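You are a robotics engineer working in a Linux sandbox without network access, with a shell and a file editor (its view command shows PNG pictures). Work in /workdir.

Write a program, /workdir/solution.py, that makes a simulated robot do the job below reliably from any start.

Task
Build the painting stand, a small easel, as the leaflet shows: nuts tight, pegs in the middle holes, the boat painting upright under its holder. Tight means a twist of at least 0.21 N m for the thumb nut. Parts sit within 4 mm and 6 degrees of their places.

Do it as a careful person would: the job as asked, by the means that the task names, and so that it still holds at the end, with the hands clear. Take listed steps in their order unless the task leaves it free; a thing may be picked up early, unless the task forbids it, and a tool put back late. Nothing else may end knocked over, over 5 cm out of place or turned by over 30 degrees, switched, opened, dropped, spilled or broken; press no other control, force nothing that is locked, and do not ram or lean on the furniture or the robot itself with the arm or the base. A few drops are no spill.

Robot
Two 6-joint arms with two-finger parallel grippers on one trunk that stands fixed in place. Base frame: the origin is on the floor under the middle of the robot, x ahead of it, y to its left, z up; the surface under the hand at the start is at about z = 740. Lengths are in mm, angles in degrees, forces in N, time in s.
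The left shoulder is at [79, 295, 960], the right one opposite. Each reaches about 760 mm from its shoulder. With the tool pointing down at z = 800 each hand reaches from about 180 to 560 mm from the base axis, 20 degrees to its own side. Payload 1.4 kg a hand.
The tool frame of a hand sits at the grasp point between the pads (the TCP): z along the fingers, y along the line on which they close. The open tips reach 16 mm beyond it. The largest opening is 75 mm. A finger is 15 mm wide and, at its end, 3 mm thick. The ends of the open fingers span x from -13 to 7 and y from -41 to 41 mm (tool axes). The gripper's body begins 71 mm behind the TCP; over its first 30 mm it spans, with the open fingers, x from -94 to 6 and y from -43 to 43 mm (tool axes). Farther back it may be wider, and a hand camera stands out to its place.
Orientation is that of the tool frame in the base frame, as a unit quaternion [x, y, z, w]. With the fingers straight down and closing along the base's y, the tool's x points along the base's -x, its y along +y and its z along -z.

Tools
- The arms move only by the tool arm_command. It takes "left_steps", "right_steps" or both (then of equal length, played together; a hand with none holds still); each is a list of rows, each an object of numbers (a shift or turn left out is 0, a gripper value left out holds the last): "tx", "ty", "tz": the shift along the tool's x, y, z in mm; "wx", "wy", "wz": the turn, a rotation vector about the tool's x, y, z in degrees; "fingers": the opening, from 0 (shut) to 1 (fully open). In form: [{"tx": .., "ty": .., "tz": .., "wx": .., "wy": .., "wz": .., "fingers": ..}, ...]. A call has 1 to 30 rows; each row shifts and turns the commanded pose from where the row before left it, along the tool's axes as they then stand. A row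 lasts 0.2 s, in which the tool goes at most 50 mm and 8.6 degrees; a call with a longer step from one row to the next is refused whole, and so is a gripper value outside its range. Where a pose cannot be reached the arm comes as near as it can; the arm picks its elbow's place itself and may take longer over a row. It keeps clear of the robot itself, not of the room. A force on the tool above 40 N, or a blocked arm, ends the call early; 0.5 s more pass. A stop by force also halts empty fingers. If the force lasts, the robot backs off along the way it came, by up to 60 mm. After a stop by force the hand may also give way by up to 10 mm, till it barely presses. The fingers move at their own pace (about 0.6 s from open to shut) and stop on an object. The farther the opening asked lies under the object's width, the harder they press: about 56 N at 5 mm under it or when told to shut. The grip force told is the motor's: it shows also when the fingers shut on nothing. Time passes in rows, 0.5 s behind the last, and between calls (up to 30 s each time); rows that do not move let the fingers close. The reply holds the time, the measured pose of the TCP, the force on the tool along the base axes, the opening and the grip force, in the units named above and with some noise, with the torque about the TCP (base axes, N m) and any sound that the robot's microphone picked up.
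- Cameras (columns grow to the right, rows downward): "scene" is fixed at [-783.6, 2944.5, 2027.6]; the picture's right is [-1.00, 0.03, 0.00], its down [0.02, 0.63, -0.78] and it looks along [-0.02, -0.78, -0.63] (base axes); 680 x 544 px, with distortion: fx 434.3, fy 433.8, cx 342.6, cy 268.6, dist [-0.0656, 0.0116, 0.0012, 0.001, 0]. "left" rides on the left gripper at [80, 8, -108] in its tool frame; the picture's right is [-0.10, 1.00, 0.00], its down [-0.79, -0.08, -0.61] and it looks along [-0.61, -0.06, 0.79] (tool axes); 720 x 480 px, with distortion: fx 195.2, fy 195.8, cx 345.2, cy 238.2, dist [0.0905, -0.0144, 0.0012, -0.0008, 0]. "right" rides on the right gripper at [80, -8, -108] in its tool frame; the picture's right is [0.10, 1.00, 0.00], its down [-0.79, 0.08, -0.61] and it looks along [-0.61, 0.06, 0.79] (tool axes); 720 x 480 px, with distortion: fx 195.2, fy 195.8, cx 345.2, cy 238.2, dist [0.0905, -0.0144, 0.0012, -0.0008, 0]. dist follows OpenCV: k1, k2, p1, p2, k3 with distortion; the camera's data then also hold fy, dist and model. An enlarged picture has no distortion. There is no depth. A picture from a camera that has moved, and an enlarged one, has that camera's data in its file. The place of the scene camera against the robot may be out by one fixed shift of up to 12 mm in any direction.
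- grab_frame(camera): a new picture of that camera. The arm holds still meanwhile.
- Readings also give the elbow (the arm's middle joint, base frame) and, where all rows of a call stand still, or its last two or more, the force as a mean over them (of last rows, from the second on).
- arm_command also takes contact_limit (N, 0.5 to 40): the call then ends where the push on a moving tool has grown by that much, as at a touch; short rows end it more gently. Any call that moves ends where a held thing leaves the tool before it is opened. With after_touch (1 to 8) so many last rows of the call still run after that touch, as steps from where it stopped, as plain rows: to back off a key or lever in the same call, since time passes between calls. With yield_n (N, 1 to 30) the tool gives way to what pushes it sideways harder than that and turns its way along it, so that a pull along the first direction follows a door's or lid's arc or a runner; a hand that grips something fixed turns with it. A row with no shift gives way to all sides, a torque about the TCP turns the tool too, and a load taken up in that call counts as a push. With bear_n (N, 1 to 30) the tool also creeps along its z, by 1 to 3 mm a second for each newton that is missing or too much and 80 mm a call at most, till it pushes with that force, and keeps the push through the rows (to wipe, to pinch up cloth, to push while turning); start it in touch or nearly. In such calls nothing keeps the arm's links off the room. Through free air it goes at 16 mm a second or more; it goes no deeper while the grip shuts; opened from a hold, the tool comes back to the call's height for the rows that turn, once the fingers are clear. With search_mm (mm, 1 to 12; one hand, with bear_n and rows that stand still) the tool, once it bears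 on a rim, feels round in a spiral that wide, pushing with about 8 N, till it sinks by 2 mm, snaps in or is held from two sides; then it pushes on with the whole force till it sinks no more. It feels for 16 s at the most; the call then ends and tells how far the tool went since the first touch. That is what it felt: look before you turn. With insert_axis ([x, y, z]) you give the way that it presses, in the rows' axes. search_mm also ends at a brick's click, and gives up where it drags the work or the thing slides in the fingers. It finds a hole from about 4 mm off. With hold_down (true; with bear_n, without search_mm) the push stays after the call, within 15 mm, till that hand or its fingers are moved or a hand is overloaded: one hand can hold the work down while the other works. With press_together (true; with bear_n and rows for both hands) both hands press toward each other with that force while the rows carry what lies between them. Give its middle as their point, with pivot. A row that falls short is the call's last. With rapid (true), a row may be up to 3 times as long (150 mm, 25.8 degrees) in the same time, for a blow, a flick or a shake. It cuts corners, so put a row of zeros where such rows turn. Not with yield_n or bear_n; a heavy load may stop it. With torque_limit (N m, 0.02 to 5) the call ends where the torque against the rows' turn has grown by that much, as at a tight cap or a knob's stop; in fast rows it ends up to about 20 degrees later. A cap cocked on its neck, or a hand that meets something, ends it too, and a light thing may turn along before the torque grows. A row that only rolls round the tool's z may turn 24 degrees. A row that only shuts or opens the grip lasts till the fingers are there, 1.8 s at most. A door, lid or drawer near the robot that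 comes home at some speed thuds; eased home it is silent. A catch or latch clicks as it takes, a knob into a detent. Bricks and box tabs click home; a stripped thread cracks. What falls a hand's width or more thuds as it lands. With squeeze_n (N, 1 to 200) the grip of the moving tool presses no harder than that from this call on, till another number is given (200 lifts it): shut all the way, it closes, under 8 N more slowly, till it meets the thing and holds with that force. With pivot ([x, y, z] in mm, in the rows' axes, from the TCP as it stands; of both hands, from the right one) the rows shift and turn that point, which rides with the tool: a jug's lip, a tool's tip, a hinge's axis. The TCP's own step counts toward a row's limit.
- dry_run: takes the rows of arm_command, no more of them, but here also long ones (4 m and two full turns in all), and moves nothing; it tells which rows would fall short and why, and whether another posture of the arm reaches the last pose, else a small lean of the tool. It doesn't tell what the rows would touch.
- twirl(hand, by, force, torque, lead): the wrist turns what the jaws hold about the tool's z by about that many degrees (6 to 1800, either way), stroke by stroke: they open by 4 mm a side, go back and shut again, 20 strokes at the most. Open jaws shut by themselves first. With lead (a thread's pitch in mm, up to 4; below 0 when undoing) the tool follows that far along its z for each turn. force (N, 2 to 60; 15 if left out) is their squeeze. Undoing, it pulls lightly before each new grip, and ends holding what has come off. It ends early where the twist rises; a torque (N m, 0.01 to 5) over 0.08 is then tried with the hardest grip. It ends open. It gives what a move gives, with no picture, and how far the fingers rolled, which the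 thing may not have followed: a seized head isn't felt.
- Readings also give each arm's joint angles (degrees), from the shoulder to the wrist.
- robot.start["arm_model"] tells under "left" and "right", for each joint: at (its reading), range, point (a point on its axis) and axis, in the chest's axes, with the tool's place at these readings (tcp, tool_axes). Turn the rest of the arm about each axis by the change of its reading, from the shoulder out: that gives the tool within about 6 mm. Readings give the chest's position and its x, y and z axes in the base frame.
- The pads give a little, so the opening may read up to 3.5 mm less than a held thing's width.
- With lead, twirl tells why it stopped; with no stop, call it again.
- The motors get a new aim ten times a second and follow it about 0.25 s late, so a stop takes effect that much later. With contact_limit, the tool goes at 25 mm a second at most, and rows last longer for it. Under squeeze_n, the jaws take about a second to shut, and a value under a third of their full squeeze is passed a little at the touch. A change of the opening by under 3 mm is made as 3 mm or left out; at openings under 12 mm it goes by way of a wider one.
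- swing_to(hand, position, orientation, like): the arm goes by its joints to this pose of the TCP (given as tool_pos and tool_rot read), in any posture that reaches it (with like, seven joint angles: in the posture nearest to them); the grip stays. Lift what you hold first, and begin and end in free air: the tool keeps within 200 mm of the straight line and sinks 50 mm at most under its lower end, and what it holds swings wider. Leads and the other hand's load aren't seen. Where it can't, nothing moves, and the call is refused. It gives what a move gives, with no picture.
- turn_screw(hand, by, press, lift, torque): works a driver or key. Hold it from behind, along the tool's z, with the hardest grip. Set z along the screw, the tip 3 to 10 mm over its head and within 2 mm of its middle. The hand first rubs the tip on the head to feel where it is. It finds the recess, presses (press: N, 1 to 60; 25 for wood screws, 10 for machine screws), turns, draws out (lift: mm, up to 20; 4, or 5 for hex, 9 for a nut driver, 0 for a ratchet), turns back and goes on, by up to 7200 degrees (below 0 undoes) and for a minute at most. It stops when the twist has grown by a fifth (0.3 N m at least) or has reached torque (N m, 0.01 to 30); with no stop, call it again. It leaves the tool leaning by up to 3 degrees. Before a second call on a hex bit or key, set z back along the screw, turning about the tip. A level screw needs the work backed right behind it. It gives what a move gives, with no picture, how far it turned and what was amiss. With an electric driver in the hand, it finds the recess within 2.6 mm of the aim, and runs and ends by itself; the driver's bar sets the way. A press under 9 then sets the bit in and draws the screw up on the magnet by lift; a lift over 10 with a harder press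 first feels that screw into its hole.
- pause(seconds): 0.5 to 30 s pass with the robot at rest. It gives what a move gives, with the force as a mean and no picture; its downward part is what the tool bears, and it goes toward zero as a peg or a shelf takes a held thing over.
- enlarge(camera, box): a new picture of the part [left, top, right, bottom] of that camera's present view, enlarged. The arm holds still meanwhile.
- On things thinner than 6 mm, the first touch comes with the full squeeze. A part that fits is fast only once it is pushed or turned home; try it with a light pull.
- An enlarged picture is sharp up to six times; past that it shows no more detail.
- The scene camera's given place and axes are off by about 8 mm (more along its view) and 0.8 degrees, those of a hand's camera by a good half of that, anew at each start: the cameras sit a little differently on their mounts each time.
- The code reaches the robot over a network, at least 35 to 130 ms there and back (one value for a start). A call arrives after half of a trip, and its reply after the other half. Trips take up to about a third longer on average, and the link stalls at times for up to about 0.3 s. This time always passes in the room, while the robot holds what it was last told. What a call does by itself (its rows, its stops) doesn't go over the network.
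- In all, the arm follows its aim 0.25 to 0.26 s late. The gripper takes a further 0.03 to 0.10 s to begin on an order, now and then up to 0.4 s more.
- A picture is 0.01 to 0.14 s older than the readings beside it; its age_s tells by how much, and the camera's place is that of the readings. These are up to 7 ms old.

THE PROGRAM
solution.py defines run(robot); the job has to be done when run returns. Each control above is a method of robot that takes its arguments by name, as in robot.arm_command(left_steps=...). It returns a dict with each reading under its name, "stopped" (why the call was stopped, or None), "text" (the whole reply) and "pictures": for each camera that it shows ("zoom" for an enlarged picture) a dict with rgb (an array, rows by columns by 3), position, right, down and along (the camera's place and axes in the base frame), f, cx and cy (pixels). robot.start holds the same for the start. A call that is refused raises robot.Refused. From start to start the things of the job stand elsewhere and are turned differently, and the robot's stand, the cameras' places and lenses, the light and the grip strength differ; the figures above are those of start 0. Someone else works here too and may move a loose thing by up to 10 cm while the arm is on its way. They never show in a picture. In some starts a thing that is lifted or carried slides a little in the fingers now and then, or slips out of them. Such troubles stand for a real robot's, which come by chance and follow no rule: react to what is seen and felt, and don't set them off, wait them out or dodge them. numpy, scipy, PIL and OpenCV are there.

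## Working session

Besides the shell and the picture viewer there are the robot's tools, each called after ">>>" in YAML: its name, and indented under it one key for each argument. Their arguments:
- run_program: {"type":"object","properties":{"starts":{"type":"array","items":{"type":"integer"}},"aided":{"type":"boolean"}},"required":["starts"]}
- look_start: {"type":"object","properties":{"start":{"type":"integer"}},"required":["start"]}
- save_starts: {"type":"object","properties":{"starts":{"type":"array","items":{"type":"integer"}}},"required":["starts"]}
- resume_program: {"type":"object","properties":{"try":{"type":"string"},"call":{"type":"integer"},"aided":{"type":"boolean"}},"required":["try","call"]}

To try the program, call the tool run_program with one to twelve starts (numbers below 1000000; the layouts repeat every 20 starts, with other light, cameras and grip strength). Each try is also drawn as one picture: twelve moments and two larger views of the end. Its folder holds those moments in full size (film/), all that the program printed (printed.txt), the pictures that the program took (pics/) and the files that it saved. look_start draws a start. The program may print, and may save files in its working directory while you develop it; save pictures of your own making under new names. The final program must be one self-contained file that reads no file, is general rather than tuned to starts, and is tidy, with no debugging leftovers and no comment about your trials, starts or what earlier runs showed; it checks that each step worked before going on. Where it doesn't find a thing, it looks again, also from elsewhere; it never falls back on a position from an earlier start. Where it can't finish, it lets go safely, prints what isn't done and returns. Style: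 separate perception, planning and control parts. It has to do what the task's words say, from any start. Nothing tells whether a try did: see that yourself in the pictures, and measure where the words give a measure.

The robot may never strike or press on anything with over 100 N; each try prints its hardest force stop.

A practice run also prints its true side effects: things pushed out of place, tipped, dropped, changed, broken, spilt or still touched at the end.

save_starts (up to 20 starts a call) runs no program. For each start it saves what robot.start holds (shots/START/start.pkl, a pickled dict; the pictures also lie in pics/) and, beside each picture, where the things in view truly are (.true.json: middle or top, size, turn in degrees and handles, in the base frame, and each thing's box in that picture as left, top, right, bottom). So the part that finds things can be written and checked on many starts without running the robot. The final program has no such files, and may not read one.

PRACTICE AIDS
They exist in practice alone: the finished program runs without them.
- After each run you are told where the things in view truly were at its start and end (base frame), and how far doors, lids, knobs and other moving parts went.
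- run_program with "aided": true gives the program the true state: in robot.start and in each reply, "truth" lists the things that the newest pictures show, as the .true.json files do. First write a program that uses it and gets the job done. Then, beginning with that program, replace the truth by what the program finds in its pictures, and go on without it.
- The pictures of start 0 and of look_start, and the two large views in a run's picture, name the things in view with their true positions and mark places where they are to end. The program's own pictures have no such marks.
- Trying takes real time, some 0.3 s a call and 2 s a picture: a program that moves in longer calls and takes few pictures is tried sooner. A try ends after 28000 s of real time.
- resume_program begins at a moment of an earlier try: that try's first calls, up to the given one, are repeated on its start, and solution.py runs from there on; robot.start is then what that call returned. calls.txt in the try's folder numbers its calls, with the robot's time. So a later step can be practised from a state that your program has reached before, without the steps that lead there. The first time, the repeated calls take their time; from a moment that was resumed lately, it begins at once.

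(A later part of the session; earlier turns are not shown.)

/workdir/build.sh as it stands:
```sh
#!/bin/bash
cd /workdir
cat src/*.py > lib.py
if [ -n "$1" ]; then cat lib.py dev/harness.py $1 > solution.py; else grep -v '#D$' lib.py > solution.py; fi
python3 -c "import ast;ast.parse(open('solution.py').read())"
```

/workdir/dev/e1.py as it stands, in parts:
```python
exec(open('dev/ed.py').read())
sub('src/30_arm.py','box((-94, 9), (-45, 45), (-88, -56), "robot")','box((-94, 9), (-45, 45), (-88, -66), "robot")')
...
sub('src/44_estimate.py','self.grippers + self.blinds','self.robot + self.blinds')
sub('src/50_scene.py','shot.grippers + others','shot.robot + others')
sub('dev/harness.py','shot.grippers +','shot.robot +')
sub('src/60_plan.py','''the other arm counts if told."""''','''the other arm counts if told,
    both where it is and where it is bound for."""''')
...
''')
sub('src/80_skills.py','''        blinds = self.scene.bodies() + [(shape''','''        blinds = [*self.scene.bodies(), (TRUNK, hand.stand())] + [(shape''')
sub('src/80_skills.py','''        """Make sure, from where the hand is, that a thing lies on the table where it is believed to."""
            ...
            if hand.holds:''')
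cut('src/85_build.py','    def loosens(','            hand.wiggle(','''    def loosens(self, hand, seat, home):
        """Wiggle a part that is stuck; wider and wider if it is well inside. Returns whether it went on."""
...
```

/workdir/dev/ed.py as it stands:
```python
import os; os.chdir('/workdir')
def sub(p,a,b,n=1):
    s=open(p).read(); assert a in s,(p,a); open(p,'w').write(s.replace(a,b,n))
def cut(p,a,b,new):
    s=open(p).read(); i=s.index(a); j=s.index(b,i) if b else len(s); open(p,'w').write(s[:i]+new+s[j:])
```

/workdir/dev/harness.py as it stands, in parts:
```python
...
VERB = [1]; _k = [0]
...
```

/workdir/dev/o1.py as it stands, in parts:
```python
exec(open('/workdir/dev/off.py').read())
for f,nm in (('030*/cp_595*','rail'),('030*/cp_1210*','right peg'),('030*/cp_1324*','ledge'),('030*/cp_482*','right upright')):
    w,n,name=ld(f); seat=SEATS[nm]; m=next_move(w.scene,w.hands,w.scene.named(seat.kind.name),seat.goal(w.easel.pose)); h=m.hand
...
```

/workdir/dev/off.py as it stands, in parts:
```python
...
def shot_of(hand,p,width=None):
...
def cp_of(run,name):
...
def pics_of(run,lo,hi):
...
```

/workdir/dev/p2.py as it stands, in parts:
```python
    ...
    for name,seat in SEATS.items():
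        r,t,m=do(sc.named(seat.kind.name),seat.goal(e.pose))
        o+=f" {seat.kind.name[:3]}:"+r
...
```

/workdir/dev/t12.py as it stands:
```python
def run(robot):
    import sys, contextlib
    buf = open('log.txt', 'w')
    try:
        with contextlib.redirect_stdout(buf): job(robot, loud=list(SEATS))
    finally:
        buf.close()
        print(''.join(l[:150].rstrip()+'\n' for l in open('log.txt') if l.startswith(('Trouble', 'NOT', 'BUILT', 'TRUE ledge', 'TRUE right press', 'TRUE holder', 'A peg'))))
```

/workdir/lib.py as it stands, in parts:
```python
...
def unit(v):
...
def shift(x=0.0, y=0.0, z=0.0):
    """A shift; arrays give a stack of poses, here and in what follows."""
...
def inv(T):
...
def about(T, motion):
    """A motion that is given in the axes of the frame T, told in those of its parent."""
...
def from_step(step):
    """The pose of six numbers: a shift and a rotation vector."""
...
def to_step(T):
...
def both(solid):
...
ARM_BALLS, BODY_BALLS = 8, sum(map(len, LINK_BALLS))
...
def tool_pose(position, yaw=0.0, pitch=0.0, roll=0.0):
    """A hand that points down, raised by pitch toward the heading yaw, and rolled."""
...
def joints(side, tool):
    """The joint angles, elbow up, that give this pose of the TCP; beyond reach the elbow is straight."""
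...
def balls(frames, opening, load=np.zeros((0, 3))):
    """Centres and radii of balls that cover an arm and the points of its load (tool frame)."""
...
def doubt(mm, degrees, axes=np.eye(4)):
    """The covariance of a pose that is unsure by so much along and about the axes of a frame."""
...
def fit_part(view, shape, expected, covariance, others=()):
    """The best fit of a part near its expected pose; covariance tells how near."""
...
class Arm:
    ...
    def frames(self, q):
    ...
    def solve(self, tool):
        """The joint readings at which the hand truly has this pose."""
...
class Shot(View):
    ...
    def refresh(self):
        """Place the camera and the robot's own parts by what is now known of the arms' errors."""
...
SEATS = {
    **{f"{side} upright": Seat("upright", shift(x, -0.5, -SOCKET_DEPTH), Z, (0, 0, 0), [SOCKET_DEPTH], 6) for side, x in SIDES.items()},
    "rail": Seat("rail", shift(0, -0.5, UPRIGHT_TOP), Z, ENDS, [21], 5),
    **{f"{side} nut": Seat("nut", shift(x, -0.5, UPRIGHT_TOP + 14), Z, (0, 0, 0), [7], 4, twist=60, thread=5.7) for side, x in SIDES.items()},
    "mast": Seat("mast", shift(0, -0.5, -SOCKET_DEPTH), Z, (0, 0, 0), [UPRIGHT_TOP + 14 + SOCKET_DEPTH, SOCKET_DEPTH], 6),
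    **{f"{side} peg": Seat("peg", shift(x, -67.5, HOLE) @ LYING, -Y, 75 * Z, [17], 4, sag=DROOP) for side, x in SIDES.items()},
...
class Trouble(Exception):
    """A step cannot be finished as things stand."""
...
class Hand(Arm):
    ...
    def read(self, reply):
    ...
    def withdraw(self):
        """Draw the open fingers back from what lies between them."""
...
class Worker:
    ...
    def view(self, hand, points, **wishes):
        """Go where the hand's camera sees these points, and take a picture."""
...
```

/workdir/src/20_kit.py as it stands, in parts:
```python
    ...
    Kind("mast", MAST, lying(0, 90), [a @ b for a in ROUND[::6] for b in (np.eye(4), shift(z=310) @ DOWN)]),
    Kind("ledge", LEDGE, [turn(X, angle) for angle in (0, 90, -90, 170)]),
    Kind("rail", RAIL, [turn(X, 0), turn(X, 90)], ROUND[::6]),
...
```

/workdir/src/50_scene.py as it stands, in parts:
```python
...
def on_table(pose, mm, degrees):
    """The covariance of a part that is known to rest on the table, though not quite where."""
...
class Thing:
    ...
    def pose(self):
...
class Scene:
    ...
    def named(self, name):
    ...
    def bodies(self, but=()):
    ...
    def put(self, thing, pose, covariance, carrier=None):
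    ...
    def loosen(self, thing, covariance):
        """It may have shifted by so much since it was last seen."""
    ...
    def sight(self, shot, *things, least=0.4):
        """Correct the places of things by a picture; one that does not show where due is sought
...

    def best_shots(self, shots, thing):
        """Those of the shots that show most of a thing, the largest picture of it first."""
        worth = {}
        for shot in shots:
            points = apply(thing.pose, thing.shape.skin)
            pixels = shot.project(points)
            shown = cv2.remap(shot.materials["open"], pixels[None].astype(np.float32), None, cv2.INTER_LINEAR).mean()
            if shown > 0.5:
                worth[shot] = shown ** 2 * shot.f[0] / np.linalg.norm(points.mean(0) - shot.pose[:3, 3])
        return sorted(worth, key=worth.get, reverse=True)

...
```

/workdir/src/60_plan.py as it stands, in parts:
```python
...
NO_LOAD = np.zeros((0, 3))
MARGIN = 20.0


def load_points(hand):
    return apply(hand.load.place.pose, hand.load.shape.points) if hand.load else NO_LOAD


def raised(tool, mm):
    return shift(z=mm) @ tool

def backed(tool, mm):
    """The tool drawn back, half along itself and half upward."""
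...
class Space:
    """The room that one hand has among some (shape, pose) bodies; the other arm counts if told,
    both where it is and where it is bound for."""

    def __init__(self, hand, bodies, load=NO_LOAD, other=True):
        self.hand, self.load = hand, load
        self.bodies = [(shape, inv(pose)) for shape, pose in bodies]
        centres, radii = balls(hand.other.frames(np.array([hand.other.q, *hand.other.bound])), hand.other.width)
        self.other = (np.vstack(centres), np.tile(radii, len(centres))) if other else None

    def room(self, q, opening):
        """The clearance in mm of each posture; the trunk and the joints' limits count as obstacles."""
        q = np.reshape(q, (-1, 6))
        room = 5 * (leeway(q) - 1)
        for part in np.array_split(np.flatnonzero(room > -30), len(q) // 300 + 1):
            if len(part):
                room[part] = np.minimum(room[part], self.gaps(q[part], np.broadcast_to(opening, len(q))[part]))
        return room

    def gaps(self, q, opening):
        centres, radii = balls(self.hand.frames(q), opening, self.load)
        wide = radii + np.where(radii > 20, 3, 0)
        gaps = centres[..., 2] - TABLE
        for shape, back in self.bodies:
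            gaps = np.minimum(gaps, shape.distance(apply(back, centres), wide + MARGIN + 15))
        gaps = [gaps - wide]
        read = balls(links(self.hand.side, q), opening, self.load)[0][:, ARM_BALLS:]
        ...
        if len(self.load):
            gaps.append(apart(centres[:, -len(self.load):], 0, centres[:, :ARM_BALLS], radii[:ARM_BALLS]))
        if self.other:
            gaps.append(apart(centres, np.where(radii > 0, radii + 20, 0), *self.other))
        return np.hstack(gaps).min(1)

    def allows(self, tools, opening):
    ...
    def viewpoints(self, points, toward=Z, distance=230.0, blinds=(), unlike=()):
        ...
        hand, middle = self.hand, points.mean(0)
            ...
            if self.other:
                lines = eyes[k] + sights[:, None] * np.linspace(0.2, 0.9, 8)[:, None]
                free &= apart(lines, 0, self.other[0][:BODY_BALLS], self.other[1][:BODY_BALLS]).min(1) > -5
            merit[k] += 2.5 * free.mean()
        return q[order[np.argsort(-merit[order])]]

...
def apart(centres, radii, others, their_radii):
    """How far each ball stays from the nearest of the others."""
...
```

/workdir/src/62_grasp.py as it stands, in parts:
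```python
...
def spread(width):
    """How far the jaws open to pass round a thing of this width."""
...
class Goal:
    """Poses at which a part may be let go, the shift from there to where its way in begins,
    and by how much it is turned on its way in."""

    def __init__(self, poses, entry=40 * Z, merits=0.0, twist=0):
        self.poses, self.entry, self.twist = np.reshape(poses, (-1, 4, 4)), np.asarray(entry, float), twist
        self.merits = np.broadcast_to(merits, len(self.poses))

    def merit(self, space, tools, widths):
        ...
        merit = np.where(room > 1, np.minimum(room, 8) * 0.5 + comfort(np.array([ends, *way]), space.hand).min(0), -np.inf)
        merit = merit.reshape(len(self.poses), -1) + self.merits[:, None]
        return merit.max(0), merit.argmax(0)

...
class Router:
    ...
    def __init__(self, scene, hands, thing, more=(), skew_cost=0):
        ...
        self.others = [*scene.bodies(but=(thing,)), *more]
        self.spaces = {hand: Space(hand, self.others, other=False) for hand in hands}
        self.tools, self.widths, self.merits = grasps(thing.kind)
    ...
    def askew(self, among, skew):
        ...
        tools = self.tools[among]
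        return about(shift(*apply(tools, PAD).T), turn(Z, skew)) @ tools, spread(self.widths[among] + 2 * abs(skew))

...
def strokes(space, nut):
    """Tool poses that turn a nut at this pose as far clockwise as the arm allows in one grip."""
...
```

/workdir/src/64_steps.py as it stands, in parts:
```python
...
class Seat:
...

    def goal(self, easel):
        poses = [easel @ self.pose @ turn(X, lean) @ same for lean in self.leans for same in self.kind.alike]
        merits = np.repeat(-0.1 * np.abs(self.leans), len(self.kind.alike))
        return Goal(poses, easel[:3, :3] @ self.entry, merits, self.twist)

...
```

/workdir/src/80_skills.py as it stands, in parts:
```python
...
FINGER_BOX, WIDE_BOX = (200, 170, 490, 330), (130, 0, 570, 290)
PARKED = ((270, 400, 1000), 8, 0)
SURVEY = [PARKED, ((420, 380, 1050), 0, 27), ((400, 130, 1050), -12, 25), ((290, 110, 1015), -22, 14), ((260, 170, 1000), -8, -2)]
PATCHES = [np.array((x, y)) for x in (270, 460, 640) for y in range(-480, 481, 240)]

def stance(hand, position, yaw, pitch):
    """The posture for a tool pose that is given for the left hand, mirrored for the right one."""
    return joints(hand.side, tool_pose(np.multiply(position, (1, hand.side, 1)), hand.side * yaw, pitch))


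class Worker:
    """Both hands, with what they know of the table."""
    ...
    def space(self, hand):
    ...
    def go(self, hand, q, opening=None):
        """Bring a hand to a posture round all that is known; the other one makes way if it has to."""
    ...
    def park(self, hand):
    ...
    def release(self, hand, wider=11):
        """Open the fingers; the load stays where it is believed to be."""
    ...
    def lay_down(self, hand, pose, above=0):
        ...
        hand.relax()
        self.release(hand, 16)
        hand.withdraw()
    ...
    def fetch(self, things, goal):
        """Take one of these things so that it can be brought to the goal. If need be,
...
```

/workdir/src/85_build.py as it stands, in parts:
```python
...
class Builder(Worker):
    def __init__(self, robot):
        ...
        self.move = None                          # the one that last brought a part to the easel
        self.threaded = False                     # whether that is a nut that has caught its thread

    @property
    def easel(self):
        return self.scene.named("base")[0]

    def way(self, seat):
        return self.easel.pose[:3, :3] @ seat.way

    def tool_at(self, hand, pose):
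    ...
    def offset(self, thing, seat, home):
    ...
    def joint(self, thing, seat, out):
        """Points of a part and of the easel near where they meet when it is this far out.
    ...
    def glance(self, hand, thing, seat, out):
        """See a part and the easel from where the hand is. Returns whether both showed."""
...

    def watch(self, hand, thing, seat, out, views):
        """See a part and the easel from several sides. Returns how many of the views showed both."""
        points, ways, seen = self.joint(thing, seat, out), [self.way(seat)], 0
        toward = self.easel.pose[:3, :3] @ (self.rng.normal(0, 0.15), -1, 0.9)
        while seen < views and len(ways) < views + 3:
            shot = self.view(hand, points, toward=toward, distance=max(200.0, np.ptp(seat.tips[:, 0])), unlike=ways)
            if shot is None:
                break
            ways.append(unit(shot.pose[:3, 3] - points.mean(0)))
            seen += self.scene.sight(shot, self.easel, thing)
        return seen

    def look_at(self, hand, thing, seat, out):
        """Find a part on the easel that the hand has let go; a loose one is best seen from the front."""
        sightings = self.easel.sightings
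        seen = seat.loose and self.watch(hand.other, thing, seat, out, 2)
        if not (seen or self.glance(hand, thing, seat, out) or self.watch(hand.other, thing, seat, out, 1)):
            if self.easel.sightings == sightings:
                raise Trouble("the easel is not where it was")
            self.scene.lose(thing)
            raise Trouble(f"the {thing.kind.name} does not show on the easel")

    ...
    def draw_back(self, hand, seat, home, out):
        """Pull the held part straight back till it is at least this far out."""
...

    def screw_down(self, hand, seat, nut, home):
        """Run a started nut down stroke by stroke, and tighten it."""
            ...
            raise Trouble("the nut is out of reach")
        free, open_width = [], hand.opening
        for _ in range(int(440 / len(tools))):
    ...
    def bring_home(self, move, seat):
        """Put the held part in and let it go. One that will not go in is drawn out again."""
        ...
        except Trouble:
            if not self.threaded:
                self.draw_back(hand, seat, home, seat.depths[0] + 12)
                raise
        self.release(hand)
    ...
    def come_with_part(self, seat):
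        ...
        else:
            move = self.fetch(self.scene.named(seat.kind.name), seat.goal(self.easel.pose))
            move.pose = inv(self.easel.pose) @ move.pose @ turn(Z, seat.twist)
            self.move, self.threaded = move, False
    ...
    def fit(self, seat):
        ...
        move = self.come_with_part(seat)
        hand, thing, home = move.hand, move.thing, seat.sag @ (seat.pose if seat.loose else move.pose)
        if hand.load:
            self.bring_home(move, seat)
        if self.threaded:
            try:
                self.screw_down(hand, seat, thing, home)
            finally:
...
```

View /workdir/v/a.png

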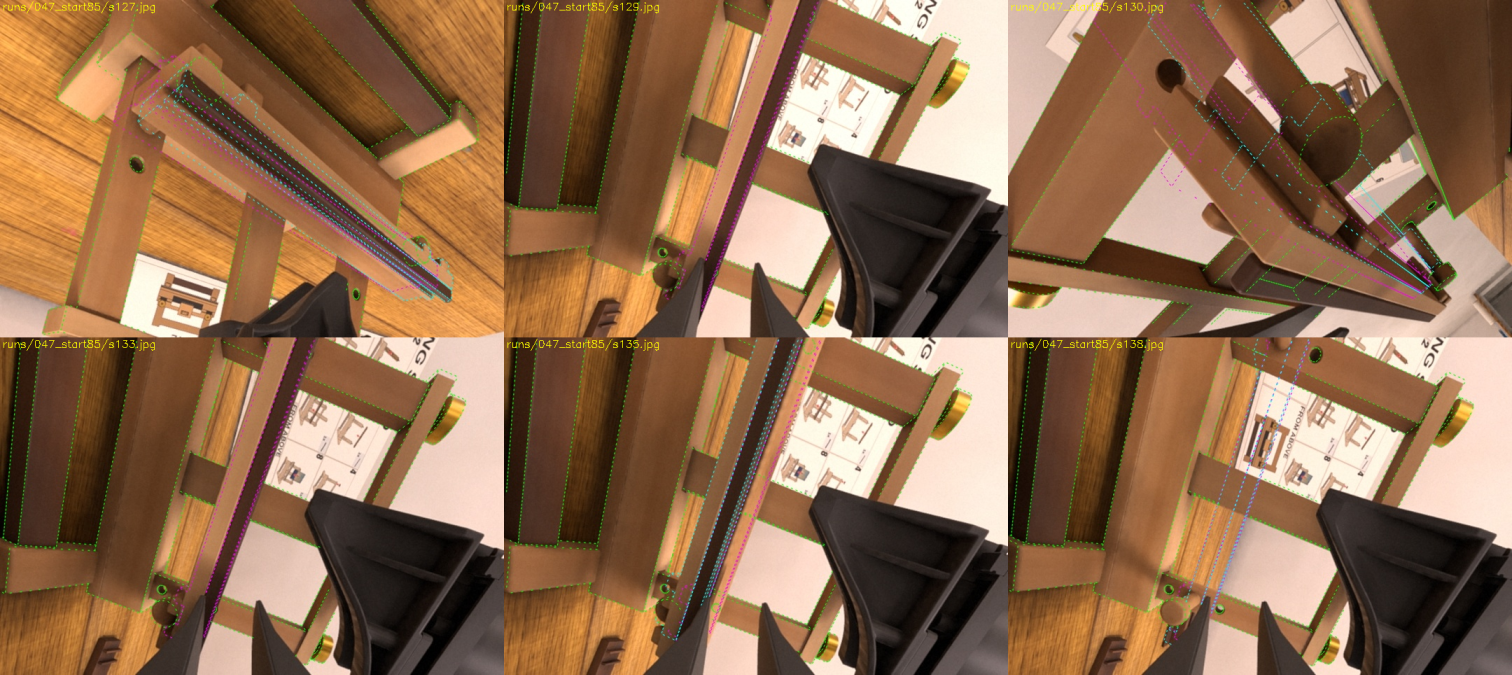

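```bash
cd /workdir/runs; for d in 04[1-7]_*; do python3 - $d <<'E'
import sys,re
d=sys.argv[1]; L=open(d+'/log.txt').read().split('\n'); o=[]; last=None; takes=0
for l in L:
    m=re.match(r'\[(\d+)\] take (\w+) (\w+).* w=([\d.]+)',l)
    if m: last=m; takes+=1
    m=re.match(r'\s+\[(\d+)\] stopped: stopped in row (\d+).*left the tool',l)
    if m and last: o.append(f"{last[2]}(w{last[4][:-2]}) +{int(m[1])-int(last[1])}r{m[2]}")
print(d,takes,'BUILT' if 'BUILT' in L else '-',*o)
E
done
```

```text
041_start3 17 BUILT rail(w24) +14r5
041_start7 6 - nut(w28) +87r15
042_start10 15 BUILT
042_start13 5 -
042_start25 5 -
042_start7 14 BUILT
043_start13 13 -
043_start22 8 -
043_start25 8 -
043_start29 15 BUILT
044_start42 14 BUILT
044_start45 16 BUILT
044_start46 8 -
044_start49 16 BUILT ledge(w5) +7r7
044_start53 17 BUILT upright(w24) +8r7
044_start57 17 BUILT
045_start60 4 -
045_start62 15 BUILT upright(w24) +10r7 mast(w30) +12r6
045_start66 18 -
045_start68 18 BUILT
046_start68 20 BUILT nut(w28) +9r7 ledge(w5) +24r2
046_start71 7 -
046_start72 8 - mast(w30) +9r7 mast(w30) +12r6
046_start75 14 BUILT
046_start76 20 -
046_start78 15 BUILT base(w40) +7r7
047_start81 16 BUILT
047_start84 6 -
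047_start85 13 - ledge(w5) +9r7 ledge(w5) +11r11
047_start91 18 BUILT nut(w28) +9r6 ledge(w5) +9r7
047_start92 13 -
047_start94 11 -
047_start96 6 -
047_start99 7 -
```

```bash
cd /workdir; grep -n "other=False\|Space(" src/*.py | cut -c1-150; python3 - <<'E'
exec(open('dev/ed.py').read())
sub('src/20_kit.py','(0, 90, -90, 170)','(0, 90, -90, 193)')
# parked stance moves to planning
sub('src/80_skills.py','''PARKED = ((270, 400, 1000), 8, 0)
''','')
sub('src/80_skills.py','''def stance(hand, position, yaw, pitch):
    """The posture for a tool pose that is given for the left hand, mirrored for the right one."""
    return joints(hand.side, tool_pose(np.multiply(position, (1, hand.side, 1)), hand.side * yaw, pitch))


''','')
sub('src/60_plan.py','''MARGIN = 20.0

''','''MARGIN = 20.0
PARKED = ((270, 400, 1000), 8, 0)


def stance(hand, position, yaw, pitch):
    """The posture for a tool pose that is given for the left hand, mirrored for the right one."""
    return joints(hand.side, tool_pose(np.multiply(position, (1, hand.side, 1)), hand.side * yaw, pitch))

''')
cut('src/60_plan.py','''    """The room that one hand has among''','''    def room(self''','''    """The room that one hand has among some (shape, pose) bodies. The other arm counts both where it is and
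    where it is bound for; in a plan for later it is parked, with room to come out and watch."""

    def __init__(self, hand, bodies, load=NO_LOAD, later=False):
        self.hand, self.load, other = hand, load, hand.other
        self.bodies = [(shape, inv(pose)) for shape, pose in bodies]
        centres, radii = balls(other.frames(np.array([stance(other, *PARKED)] if later else [other.q, *other.bound])), other.width)
        self.other = np.vstack(centres), np.tile(radii + 15 * later, len(centres))

''')
sub('src/60_plan.py','''        if self.other:
            gaps.append(apart(centres, np.where(radii > 0, radii + 20, 0), *self.other))
''','''        gaps.append(apart(centres, np.where(radii > 0, radii + 20, 0), *self.other))
''')
sub('src/60_plan.py','''            if self.other:
                lines = eyes[k] + sights[:, None] * np.linspace(0.2, 0.9, 8)[:, None]
                free &= apart(lines, 0, self.other[0][:BODY_BALLS], self.other[1][:BODY_BALLS]).min(1) > -5
''','''            lines = eyes[k] + sights[:, None] * np.linspace(0.2, 0.9, 8)[:, None]
            free &= apart(lines, 0, self.other[0][:BODY_BALLS], self.other[1][:BODY_BALLS]).min(1) > -5
''')
for f in ('62_grasp','80_skills'):
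    p=f'src/{f}.py'; s=open(p).read(); open(p,'w').write(s.replace('other=False','later=True'))
# handicaps
sub('src/62_grasp.py','''    and by how much it is turned on its way in."""

    def __init__(self, poses, entry=40 * Z, merits=0.0, twist=0):
        self.poses, self.entry, self.twist = np.reshape(poses, (-1, 4, 4)), np.asarray(entry, float), twist
        self.merits = np.broadcast_to(merits, len(self.poses))
''','''    by how much it is turned on its way in, and what speaks against either hand."""

    def __init__(self, poses, entry=40 * Z, merits=0.0, twist=0, handicaps=()):
        self.poses, self.entry, self.twist = np.reshape(poses, (-1, 4, 4)), np.asarray(entry, float), twist
        self.merits, self.handicaps = np.broadcast_to(merits, len(self.poses)), dict(handicaps)
''')
sub('src/62_grasp.py','''+ self.merits[:, None]
''','''+ self.merits[:, None] - self.handicaps.get(space.hand, 0)
''')
sub('src/64_steps.py','''    def goal(self, easel):''','''    def goal(self, easel, handicaps):''')
sub('src/64_steps.py','merits, self.twist)','merits, self.twist, handicaps)')
sub('src/62_grasp.py','spread(self.widths[among] + 2 * abs(skew))','spread(self.widths[among] + max(2 * abs(skew), self.thing.berth))')
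sub('src/50_scene.py','''    @property
    def raised(self):''','''    @property
    def berth(self):
        """How much wider the fingers open round it; the painting topples at a touch."""
        return 26 if self.kind.name == "painting" else 0

    @property
    def raised(self):''')
sub('src/80_skills.py','self.release(hand, 16)','self.release(hand, 16 + thing.berth)')
sub('src/85_build.py','''        self.threaded = False                     # whether that is a nut that has caught its thread
''','''        self.threaded = False                     # whether that is a nut that has caught its thread
        self.failures = []                        # (seat, hand) for each part that would not go in
''')
sub('src/85_build.py','''            if not self.threaded:
                self.draw_back(''','''            if not self.threaded:
                self.failures.append((seat, hand))
                self.draw_back(''')
sub('src/85_build.py','''            move = self.fetch(self.scene.named(seat.kind.name), seat.goal(self.easel.pose))
''','''            handicaps = {hand: 5 * self.failures.count((seat, hand)) + 20 * (seat.twist and len(self.stroke(hand, seat)) < 12)
                         for hand in self.hands}
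            move = self.fetch(self.scene.named(seat.kind.name), seat.goal(self.easel.pose, handicaps))
''')
cut('src/85_build.py','''    def screw_down(self''','''        free, open_width = [], hand.opening''','''    def stroke(self, hand, seat):
        """The tool poses by which a hand can turn the nut at a seat."""
        return strokes(Space(hand, [(self.easel.shape, self.easel.pose)], later=True), self.easel.pose @ seat.pose @ shift(z=1))

    def hand_over(self, move, seat):
        """Let the other hand take the place of one that can hardly turn a started nut."""
        tools = self.stroke(move.hand.other, seat)
        if len(self.stroke(move.hand, seat)) < min(len(tools), 8):
            move.hand.withdraw()
            move.hand.bound = ()
            self.park(move.hand)
            move.hand, move.pick = move.hand.other, inv(self.easel.pose @ move.pose) @ tools[0]
            self.go(move.hand, move.hand.solve(backed(tools[0], 45)), spread(move.width))

    def screw_down(self, hand, seat, nut, home):
        """Run a started nut down stroke by stroke, and tighten it."""
        self.look_at(hand, nut, seat, seat.thread)
        if np.linalg.norm(self.offset(nut, seat, home) - seat.thread / 2 * seat.way) > 8:
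            self.threaded = False
            raise Trouble("the nut has not stayed on its stud")
        self.park(hand.other)
        tools = self.stroke(hand, seat)
        if len(tools) < 6:
            raise Trouble("the nut is out of reach")
''')
sub('src/85_build.py','''        hand, thing, home = move.hand, move.thing, seat.sag @ (seat.pose if seat.loose else move.pose)
        if hand.load:
            self.bring_home(move, seat)
        if self.threaded:
            try:
''','''        thing, home = move.thing, seat.sag @ (seat.pose if seat.loose else move.pose)
        if move.hand.load:
            self.bring_home(move, seat)
        if self.threaded:
            self.hand_over(move, seat)
        hand = move.hand
        if self.threaded:
            try:
''')
sub('dev/p2.py','seat.goal(e.pose))','seat.goal(e.pose,{h:20*(seat.twist and len(strokes(Space(h,[(e.shape,e.pose)],later=True),e.pose@seat.pose@shift(z=1)))<12) for h in H}))')
E
./build.sh dev/t12.py; cd dev; export OMP_NUM_THREADS=1;  (python3 p2.py 0 1 2 3 4 5 6 7 8 9 > /tmp/a.txt 2>&1 & python3 p2.py 10 11 12 13 14 15 16 17 18 19 > /tmp/b.txt 2>&1; wait); cat /tmp/a.txt /tmp/b.txt
```

```text
src/62_grasp.py:101:        self.spaces = {hand: Space(hand, self.others, other=False) for hand in hands}
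src/62_grasp.py:125:            space = Space(hand, self.others + [(self.thing.shape, pose)], other=False)
src/62_grasp.py:203:    space = Space(hand, router.others + [(thing.shape, thing.pose)], other=False)
src/62_grasp.py:235:        room = Space(hand, scene.bodies(), other=False).allows(np.array([shift(*-way * mm) @ tools for mm in (7, 20, 40)]), 0)
src/80_skills.py:30:        return Space(hand, self.scene.obstacles(but=(hand.load,)), load_points(hand))
src/80_skills.py:35:        if Space(hand, []).room(q, narrow)[0] < MARGIN and hand.other.load is None:
src/80_skills.py:179:        space = Space(hand, self.scene.bodies(but=(thing,)), other=False)
src/85_build.py:270:        tools = strokes(Space(hand, self.scene.bodies(but=(nut,))), self.easel.pose @ home @ shift(z=1))
0 11 [325.  30.] -97 r13 <nut 1.0> upr:l8 upr:l8 rai:l9 nut:l5 nut:r5 mas:l7 peg:r11 peg:r9 led:l4 pai:r10@8 hol:r12>r11
1 27 [325.  15.] -97 [nut:12]r13 upr:l7 upr:l9>l9 rai:l9 nut:r4 nut:r6 mas:l7 peg:r10>r10 peg:r8 led:l4 pai:l11@8 hol:r12>r11
2 10 [325.   0.] -97 r13 <nut -1.1:3[ 502. -380.  747.]> upr:l8 upr:l9 rai:l8 nut:r5 nut:r6 mas:l7 peg:r11 peg:r9 led:l4 pai:r-5@25 hol:r10
3 20 [325.  60.] -97 [mast:5]l13 upr:l6 upr:l9>l9 rai:l9 nut:l6 nut:r6 mas:l7 peg:r11 peg:r6 led:l4 pai:r7@15 hol:r12>r11
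4 16 [353.  45.] -104 l12 upr:l9 upr:l8>l9 rai:l8 nut:l6 nut:r6 mas:l7 peg:l8 peg:r8 led:l4 pai:r13 hol:r10
5 13 [395. 135.] -90 l13 <nut -inf:-inf P10@0[ 358. -340.  830.]-90:2[ 502. -140.  747.]> upr:l8 upr:l10 rai:l5 nut:l4 nut:l4 mas:l7 peg:l11 peg:r11 led:l4 pai:r15>r13 hol:r8>l6
6 18 [325.  15.] -97 [mast:5][nut:12]l13 upr:l8 upr:l10>l9 rai:l8 nut:r4 nut:r6 mas:l7 peg:r6 peg:r9 led:l4 pai:l9>l13 hol:r11
7 26 [325. -15.] -97 l14>r13 upr:l7 upr:l10>l9 rai:l7 nut:l5 nut:r6 mas:l7 peg:r10>r10 peg:r9 led:l4 pai:r13 hol:r4
8 16 [325.   0.] -97 l13 upr:l6 upr:l9>l9 rai:l8 nut:l5 nut:r6 mas:l7 peg:r11 peg:r9 led:l4 pai:l12 hol:r11
9 15 [353. -90.] -83 [nut:12]r13 upr:l9 upr:l9 rai:l7 nut:r5 nut:r6 mas:l6 peg:r11 peg:r11 led:DRAG[-60.   0.]left2@25w44.0[-36.  -0.  23.][ 0.3  0.6 -0.8]l4 pai:r3@21>l13 hol:r8>l7
10 14 [353. -60.] -83 [mast:5]r13 upr:l8 upr:l9 rai:l7 nut:r5 nut:r6 mas:l7 peg:r11 peg:r11 led:l6>l4 pai:r8@15>l12 hol:r6
11 31 [325.   0.] -97 [mast:5]l13 upr:l5 upr:l10>l9 rai:l8 nut:l6 nut:r5 mas:l7 peg:r10>r10 peg:r9 led:l7>l5 pai:r13 hol:r12>r11
12 23 [325. -15.] -97 [nut:12]r13 upr:l8 upr:l8 rai:l8 nut:l6 nut:r6 mas:l7 peg:r10>r10 peg:r9 led:l4 pai:r11@8 hol:r10
13 15 [ 339. -105.] -90 r11 <nut -0.9:3[ 538. -220.  747.]> upr:l9 upr:l2 rai:l7 nut:r6 nut:r6 mas:l7 peg:r11 peg:r11 led:DRAG[-52.  30.]left7@8w44.0[-49.   0.  23.][ 0.1 -0.5 -0.9]l4 pai:r15>l13 hol:r8>r7
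14 35 [ 339. -120.] -90 l13 upr:l6 upr:r7>r7 rai:l7 nut:r6 nut:r7>r6 mas:l6 peg:r12>l11 peg:r9 led:l6>l4 pai:r15>l13 hol:r7>r6
15 18 [325.  30.] -97 [nut:11]l11 upr:l8 upr:l10>l9 rai:l9 nut:r4 nut:r6 mas:l7 peg:r11 peg:r9 led:l4 pai:r11@8 hol:r12>r11
16 36 [353.  45.] -104 [rail:12][nut:11]l6 upr:l9 upr:l9 rai:l8>l8 nut:r5>l5 nut:r6 mas:l7 peg:r11>r10 peg:r8 led:l4 pai:r13 hol:r12>r11
17 30 [ 339. -105.] -90 r13 upr:l9 upr:l4>r6 rai:l6 nut:r5 nut:r6 mas:DRAG[58. 16.]left-3@0w0[ 22. -13. 161.][-0.6 -0.1 -0.8]l7 peg:r12>l11 peg:r11 led:l4 pai:r15>l13 hol:r7>r6
18 11 [353. -90.] -83 r13 upr:l9 upr:l9 rai:l7 nut:r5 nut:r6 mas:l6 peg:r11 peg:r11 led:l4 pai:r11@8>l13 hol:r9>l8
19 28 [325.  45.] -97 r13 upr:l6 upr:l8>l9 rai:l9 nut:l7>l6 nut:r6 mas:l7 peg:r11 peg:r9 led:l6>l5 pai:r13 hol:r12>r11
```

```bash
cd /workdir; python3 - <<'E'
exec(open('dev/ed.py').read())
sub('src/85_build.py','''        return strokes(Space(hand, [(self.easel.shape, self.easel.pose)], later=True), self.easel.pose @ seat.pose @ shift(z=1))''','''        space = Space(hand, self.scene.bodies(but=self.scene.named("nut")), later=True)
        return strokes(space, self.easel.pose @ seat.pose @ shift(z=1))''')
E
cat src/44_estimate.py; awk '$1>=1000 && $1<=1045' runs/047_start85/calls.txt | grep enlarge
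```

```text
# =============================================================================
# Perception: where the hands and the things truly are, from all sightings
# =============================================================================

SHAKE = doubt(0.5, 0.15)                         # how far a hand is off in ways that are not learnt


class Arm:
    """The true pose of a hand at given readings. Its errors are learnt from pictures:
    joint zeros, the stand's shift and tilt, the joints' give under weight, the camera's seat."""

    USUAL = np.r_[np.zeros(11), 0.05, 0.03, 0.35, 0.8, 0.0, np.zeros(6)]
    SPREAD = np.r_[1.0, 1.0, 1.5, 3.0, 3.0, 3.0, 12, 12, 12, 0.8, 0.8, 0.04, 0.06, 0.3, 0.5, 0.7, 3, 3, 5, 0.5, 0.5, 0.5]
    WEIGHTS = np.array([0.0137, 0.0098, 0.0044, 0.0039, 0.0078])
    CENTRES = [(0, 0, 130), (120, 0, 55), (0, 0, -50), (0, 0, -10), (-25, 0, -95)]

    def __init__(self, side, seat):
        self.side, self.seat = side, seat
        self.root = shift(60, 300 * side, 960)
        self.errors = self.USUAL.copy()
        self.q, self.width = np.zeros(6), WIDEST

    def axes(self, frames):
        """A point on the axis of each joint but the first, and its direction."""
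        shoulder, elbow, wrist, palm = frames[:4]
        ways = [T[..., :3, 1] for T in (shoulder, elbow, wrist)] + [self.side * palm[..., :3, k] for k in (0, 2)]
        return np.stack([T[..., :3, 3] for T in (shoulder, elbow, wrist, palm, palm)], -2), np.stack(ways, -2)

    def torques(self, q):
        """Gravity's torque in N m on all joints but the first."""
        frames = links(self.side, q)
        points, ways = self.axes(frames)
        beyond = np.triu(np.ones((5, 5))) * self.WEIGHTS
        centres = np.stack([apply(T, centre) for T, centre in zip(frames, self.CENTRES)], -2)
        levers = beyond @ centres - beyond.sum(1)[:, None] * points
        return levers[..., 0] * ways[..., 1] - levers[..., 1] * ways[..., 0]

    def stand(self):
        return about(self.root, from_step(np.r_[self.errors[6:11], 0]))

    def skew(self, torques):
        """By how much the joints truly stand off their readings."""
        return self.errors[:6] + np.insert(self.errors[11:16] * torques, 0, 0, axis=-1)

    def frames(self, q):
        stand = self.stand()
        return [stand @ T for T in links(self.side, q + self.skew(self.torques(q)))]

    def tool(self, q=None):
        return self.frames(self.q if q is None else q)[-1]

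    def mount(self):
        """The camera's pose in the tool frame."""
        return self.seat @ from_step(self.errors[16:])

    def solve(self, tool):
        """The joint readings at which the hand truly has this pose."""
        true = joints(self.side, inv(self.stand()) @ tool)
        q = true - self.skew(self.torques(true - self.errors[:6]))
        return np.where(true[..., 2:3] < 16, true, q)

    def slopes(self, q):
        """The tool's steps (base frame) for a unit of each error."""
        stand, torques = self.stand(), self.torques(q)
        points, ways = self.axes(links(self.side, q + self.skew(torques)))
        points, ways = np.vstack([self.root[:3, 3], points]), np.vstack([-self.side * Z, ways])
        screws = carry(stand) @ np.c_[np.radians(np.cross(points, ways)), ways].T
        return np.hstack([screws, carry(stand @ self.root)[:, :5], screws[:, 1:] * torques, np.zeros((6, 6))])

    def camera_slopes(self, q):
        return np.hstack([self.slopes(q)[:, :16], carry(self.tool(q) @ self.mount())])


class Shot(View):
    """A view from a hand's camera, with how both arms stood and the tall things that hide the table."""

    def __init__(self, picture, arm, arms):
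        super().__init__(picture, None)
        self.arm, self.blinds = arm, []
        self.postures, self.widths = {a: a.q for a in arms}, {a: round(a.width) for a in arms}
        self.refresh()

    def refresh(self):
        """Place the camera and the robot's own parts by what is now known of the arms' errors."""
        self.tools = {arm: arm.tool(q) for arm, q in self.postures.items()}
        self.pose = self.tools[self.arm] @ self.arm.mount()
        self.robot = [(shape, tool) for arm, tool in self.tools.items() for shape in gripper(self.widths[arm])]
        self.robot.append((TRUNK, self.arm.stand()))

    def materials(self):
        return materials(self, self.robot + self.blinds)


class Place:
    """Where something is: in the base frame, or in the tool frame of the arm that carries it."""

    def __init__(self, pose, covariance, carrier=None):
        self.pose, self.first_covariance, self.carrier = pose, covariance, carrier

    def pose_in(self, shot):
        return shot.tools[self.carrier] @ self.pose if self.carrier else self.pose


class Estimator:
    """A Kalman filter over both arms' errors and the places that it tracks."""

    def __init__(self, arms):
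        self.arms, self.places = list(arms), []
        self.spread = np.tile(Arm.SPREAD, len(arms))
        self.covariance = np.diag(self.spread ** 2)

    def span(self, item):
        n = len(Arm.SPREAD)
        if item in self.arms:
            return np.arange(n) + n * self.arms.index(item)
        return np.arange(6) + len(self.spread) + 6 * self.places.index(item)

    def track(self, place):
        self.places.append(place)
        self.covariance = block_diag(self.covariance, place.first_covariance)

    def forget(self, place):
        self.covariance = np.delete(np.delete(self.covariance, self.span(place), 0), self.span(place), 1)
        self.places.remove(place)

    def loosen(self, item, covariance):
        self.covariance[np.ix_(self.span(item), self.span(item))] += covariance

    def slopes(self, shot, place):
        """How a place seems to step in a shot for a step of each unknown, and of the camera alone."""
        back = carry(inv(place.pose_in(shot)))
        slopes = np.zeros((6, len(self.covariance)))
        slopes[:, self.span(shot.arm)] = -back @ shot.arm.camera_slopes(shot.postures[shot.arm])
        if place.carrier:
            slopes[:, self.span(place.carrier)] += back @ place.carrier.slopes(shot.postures[place.carrier])
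        if place in self.places:
            slopes[:, self.span(place)] = np.eye(6)
        return slopes, back @ carry(shot.tools[shot.arm]) * (place.carrier is not shot.arm)

    def expected(self, shot, place):
        """The covariance of where a shot will show a place."""
        slopes, shaken = self.slopes(shot, place)
        return slopes @ self.covariance @ slopes.T + 4 * shaken @ SHAKE @ shaken.T + place.first_covariance * (place not in self.places)

    def update(self, shot, fits):
        """Take in what one shot shows of some places; fits is {place: Fit}."""
        for arm in self.arms:
            self.loosen(arm, np.diag(0.01 * Arm.SPREAD) ** 2)
        seen = {place: inv(shot.pose) @ fit.pose for place, fit in fits.items()}
        information = block_diag(*(fit.information for fit in fits.values()))
        rough = block_diag(*(doubt(0.15, 0.1, inv(fit.pose) @ shot.pose @ shift(z=200)) for fit in fits.values()))
        unity, moved = np.eye(len(rough)), np.zeros(len(self.covariance))
        for _ in range(2):
            slopes, shaken = (np.vstack(part) for part in zip(*(self.slopes(shot, place) for place in fits)))
            miss = np.concatenate([to_step(inv(place.pose_in(shot)) @ shot.pose @ seen[place]) for place in fits]) + slopes @ moved
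            noise, due = rough + shaken @ SHAKE @ shaken.T, slopes @ self.covariance @ slopes.T
            surprise = miss @ np.linalg.solve(unity + information @ (due + noise), information) @ miss
            damping = 1 + surprise / (15 * len(fits))
            gain = self.covariance @ slopes.T @ np.linalg.solve(damping * unity + information @ (due + damping * noise), information)
            self.move(gain @ miss - moved)
            moved = gain @ miss
            shot.refresh()
        self.covariance -= gain @ slopes @ self.covariance
        self.covariance = (self.covariance + self.covariance.T) / 2
        return surprise

    def move(self, step):
        for arm in self.arms:
            arm.errors = arm.errors + step[self.span(arm)]
        for place in self.places:
            place.pose = place.pose @ from_step(step[self.span(place)])
1000 1904.0 s enlarge
1003 1927.5 s enlarge
1005 1944.9 s enlarge
1008 1965.4 s enlarge
1011 1987.4 s enlarge
1016 2018.9 s enlarge
1018 2025.2 s enlarge
1021 2035.4 s enlarge
1024 2046.9 s enlarge
1037 2076.6 s enlarge
1040 2087.7 s enlarge
1042 2093.5 s enlarge
1045 2104.6 s enlarge
```

```bash
cd /workdir; python3 - <<'E'
exec(open('dev/ed.py').read())
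sub('src/50_scene.py','''    def best_shots(self''','''    def hunt(self, thing, shots, rng, starts=30):
        """Seek a part that has come to rest askew somewhere near its place, in several shots at once.
        Returns whether they show it."""
        middle, best, most = shift(*thing.shape.middle), None, 0.35
        for shot in shots:
            shot.refresh()
        for _ in range(starts):
            pose, covariance = thing.pose @ about(middle, from_step(rng.normal(0, (8, 9, 9, 10, 3, 3)))), doubt(6, (6, 3, 3), middle)
            founds = []
            for shot in rng.choice(shots, len(shots), replace=False).tolist() * 2:
                fit = fit_part(shot, thing.shape, pose, covariance, shot.robot + self.bodies(but=(thing,)))
                founds.append(fit.found)
                if fit.found > 0.3:
                    pose, covariance = fit.pose, np.linalg.inv(np.linalg.inv(covariance) + 0.02 * fit.information) + doubt(1.5, 1, middle)
                elif max(founds) < 0.3:
                    break
            if len(founds) == 2 * len(shots) and np.mean(founds[len(shots):]) > most:
                best, most = pose, np.mean(founds[len(shots):])
        if best is not None:
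            self.put(thing, best, doubt(2.5, 2, middle))
        return best is not None and sum(self.sight(shot, thing) for shot in shots) > 1

    def best_shots(self''')
E
./build.sh dev/t12.py; cd dev; export OMP_NUM_THREADS=1; cat > q9.py <<'E'
exec(open('off.py').read())
w=cp_of('047_start85','right peg'); sc=w.scene; seat=SEATS['ledge']; L,R=w.hands
t=sc.named('ledge')[0]; VERB[0]=0
for lo,hi in((1016,1024),(1040,1050)):
  for seed in range(2):
    L.q=L.solve(w.easel.pose@seat.pose@shift(z=400)); L.q=stance(L,*PARKED)
    shots=[shot_of(R,p,30) for p in pics_of('047_start85',lo,hi)]
    sc.loosen(w.easel,on_table(w.easel.pose,4,2))
    for s in shots: sc.sight(s,w.easel,least=0.3)
    sc.put(t,w.easel.pose@seat.pose,doubt(3,2)); t0=time.time()
    VERB[0]=1; os.chdir('/workdir/v'); ok=sc.hunt(t,shots,np.random.default_rng(seed)); VERB[0]=0
    print(len(shots),ok,round(time.time()-t0),to_step(inv(w.easel.pose@seat.pose@shift(z=15))@t.pose@shift(z=15)))
E
python3 q9.py
```

```text
  s1 r ledge 0.47/631 [-1.2  1.9 -3.  -2.5  0.2 -0.1] x3 
  s2 r ledge 0.27/182 [ 1.1 -1.3  0.8 -0.1 -0.2 -0.2] ledge 0.28/180 [ 1.7 -1.3  0.9 -0.2 -0.3 -0.2] x-1 NO
  s3 r ledge 0.59/295 [ 1.3 -0.7  1.4  0.2 -0.3  0. ] x4 
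  s4 r ledge 0.34/505 [-1.3 -0.7  0.8  1.5 -0.1  0.3] x22 
4 True 12 [ -1.6 -30.1   5.4   5.7  -0.   -2.6]
  s5 r ledge 0.47/630 [ 2.6  1.2 -3.  -3.5  0.7 -0.2] x5 
  s6 r ledge 0.27/181 [ 1.4 -1.7  0.9 -0.1 -0.5 -0.4] ledge 0.27/180 [ 1.9 -1.7  1.  -0.2 -0.5 -0.4] x-1 NO
  s7 r ledge 0.59/296 [ 1.7 -1.1  1.6  0.2 -0.4 -0. ] x6 
  s8 r ledge 0.34/506 [-1.1 -1.1  0.7  1.5 -0.2  0.2] x21 
4 True 17 [ -1.7 -29.9   5.5   5.7   0.   -2.5]
  s9 r ledge 0.42/563 [-0.2  0.1 -0.1  0.   0.   0. ] x0 
  s10 r ledge 0.58/288 [-0.  -1.2  1.9 -0.  -0.2  0.1] x6 
  s11 r ledge 0.38/518 [ 1.1  1.5  0.9  0.3 -0.2 -0.4] x7 
  s12 r ledge 0.27/291 [ 0.9 -0.7  1.9 -0.   0.6 -0.1] ledge 0.57/374 [-4.7 17.8 -9.8  8.1  0.5 -0.7] x16 
4 True 25 [ -7.5 -12.4  -3.2  12.2   0.7  -2. ]
  s13 r ledge 0.42/538 [-0.2 -0.4  0.5 -0.3  0.4  0.4] x0 
  s14 r ledge 0.59/292 [-0.3 -0.7  3.2 -0.   0.5 -0.1] x10 
  s15 r ledge 0.37/518 [ 1.1 -0.5  1.6 -0.3  0.3  0.5] x13 
  s16 r ledge 0.27/292 [ 0.9 -0.7  2.4 -0.   0.9 -0.2] ledge 0.57/367 [-2.2 17.1 -9.7  7.4  1.2  0.8] x14 
4 True 25 [ -4.6 -11.7  -3.7  12.3   0.7  -1.4]
```

```bash
cd /workdir; python3 - <<'E'
exec(open('dev/ed.py').read())
cut('src/85_build.py','''    def watch(self''','''            if self.easel.sightings == sightings:''','''    def watch(self, hand, thing, seat, out, views):
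        """See a part and the easel from several sides. Returns how many of the views showed both."""
        points, self.shots, seen = self.joint(thing, seat, out), [], 0
        toward = self.easel.pose[:3, :3] @ (self.rng.normal(0, 0.15), -1, 0.9)
        while seen < views and len(self.shots) < views + 2:
            ways = [self.way(seat), *(unit(shot.pose[:3, 3] - points.mean(0)) for shot in self.shots)]
            shot = self.view(hand, points, toward=toward, distance=max(200.0, np.ptp(seat.tips[:, 0])), unlike=ways)
            if shot is None:
                break
            self.shots.append(shot)
            seen += self.scene.sight(shot, self.easel, thing)
        return seen

    def look_at(self, hand, thing, seat, out):
        """Find a part on the easel that the hand has let go; a loose one is best seen from the front."""
        sightings, views = self.easel.sightings, 1 + seat.loose
        seen = (not seat.loose and self.glance(hand, thing, seat, out)) or self.watch(hand.other, thing, seat, out, views)
        if seen < views and len(self.shots) > 1:
            seen += self.scene.hunt(thing, self.shots, self.rng)
        if not (seen or self.glance(hand, thing, seat, out)):
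''')
sub('src/85_build.py','''        self.failures = []  ''','''        self.shots = []                           # the views from which a part was last watched
        self.failures = []  ''')
E
sed -i 's/^for _n in (.search., .drag., .put_away.): _tell(Worker, _n)/&\n_tell(Scene, "hunt") if 0 else 0\n_hunt = Scene.hunt\ndef _h(s, t, *a):\n    r = _hunt(s, t, *a); print("hunt", t.kind.name, r); return r\nScene.hunt = _h/' dev/harness.py; ./build.sh dev/t12.py
```

```text
(no output)
```

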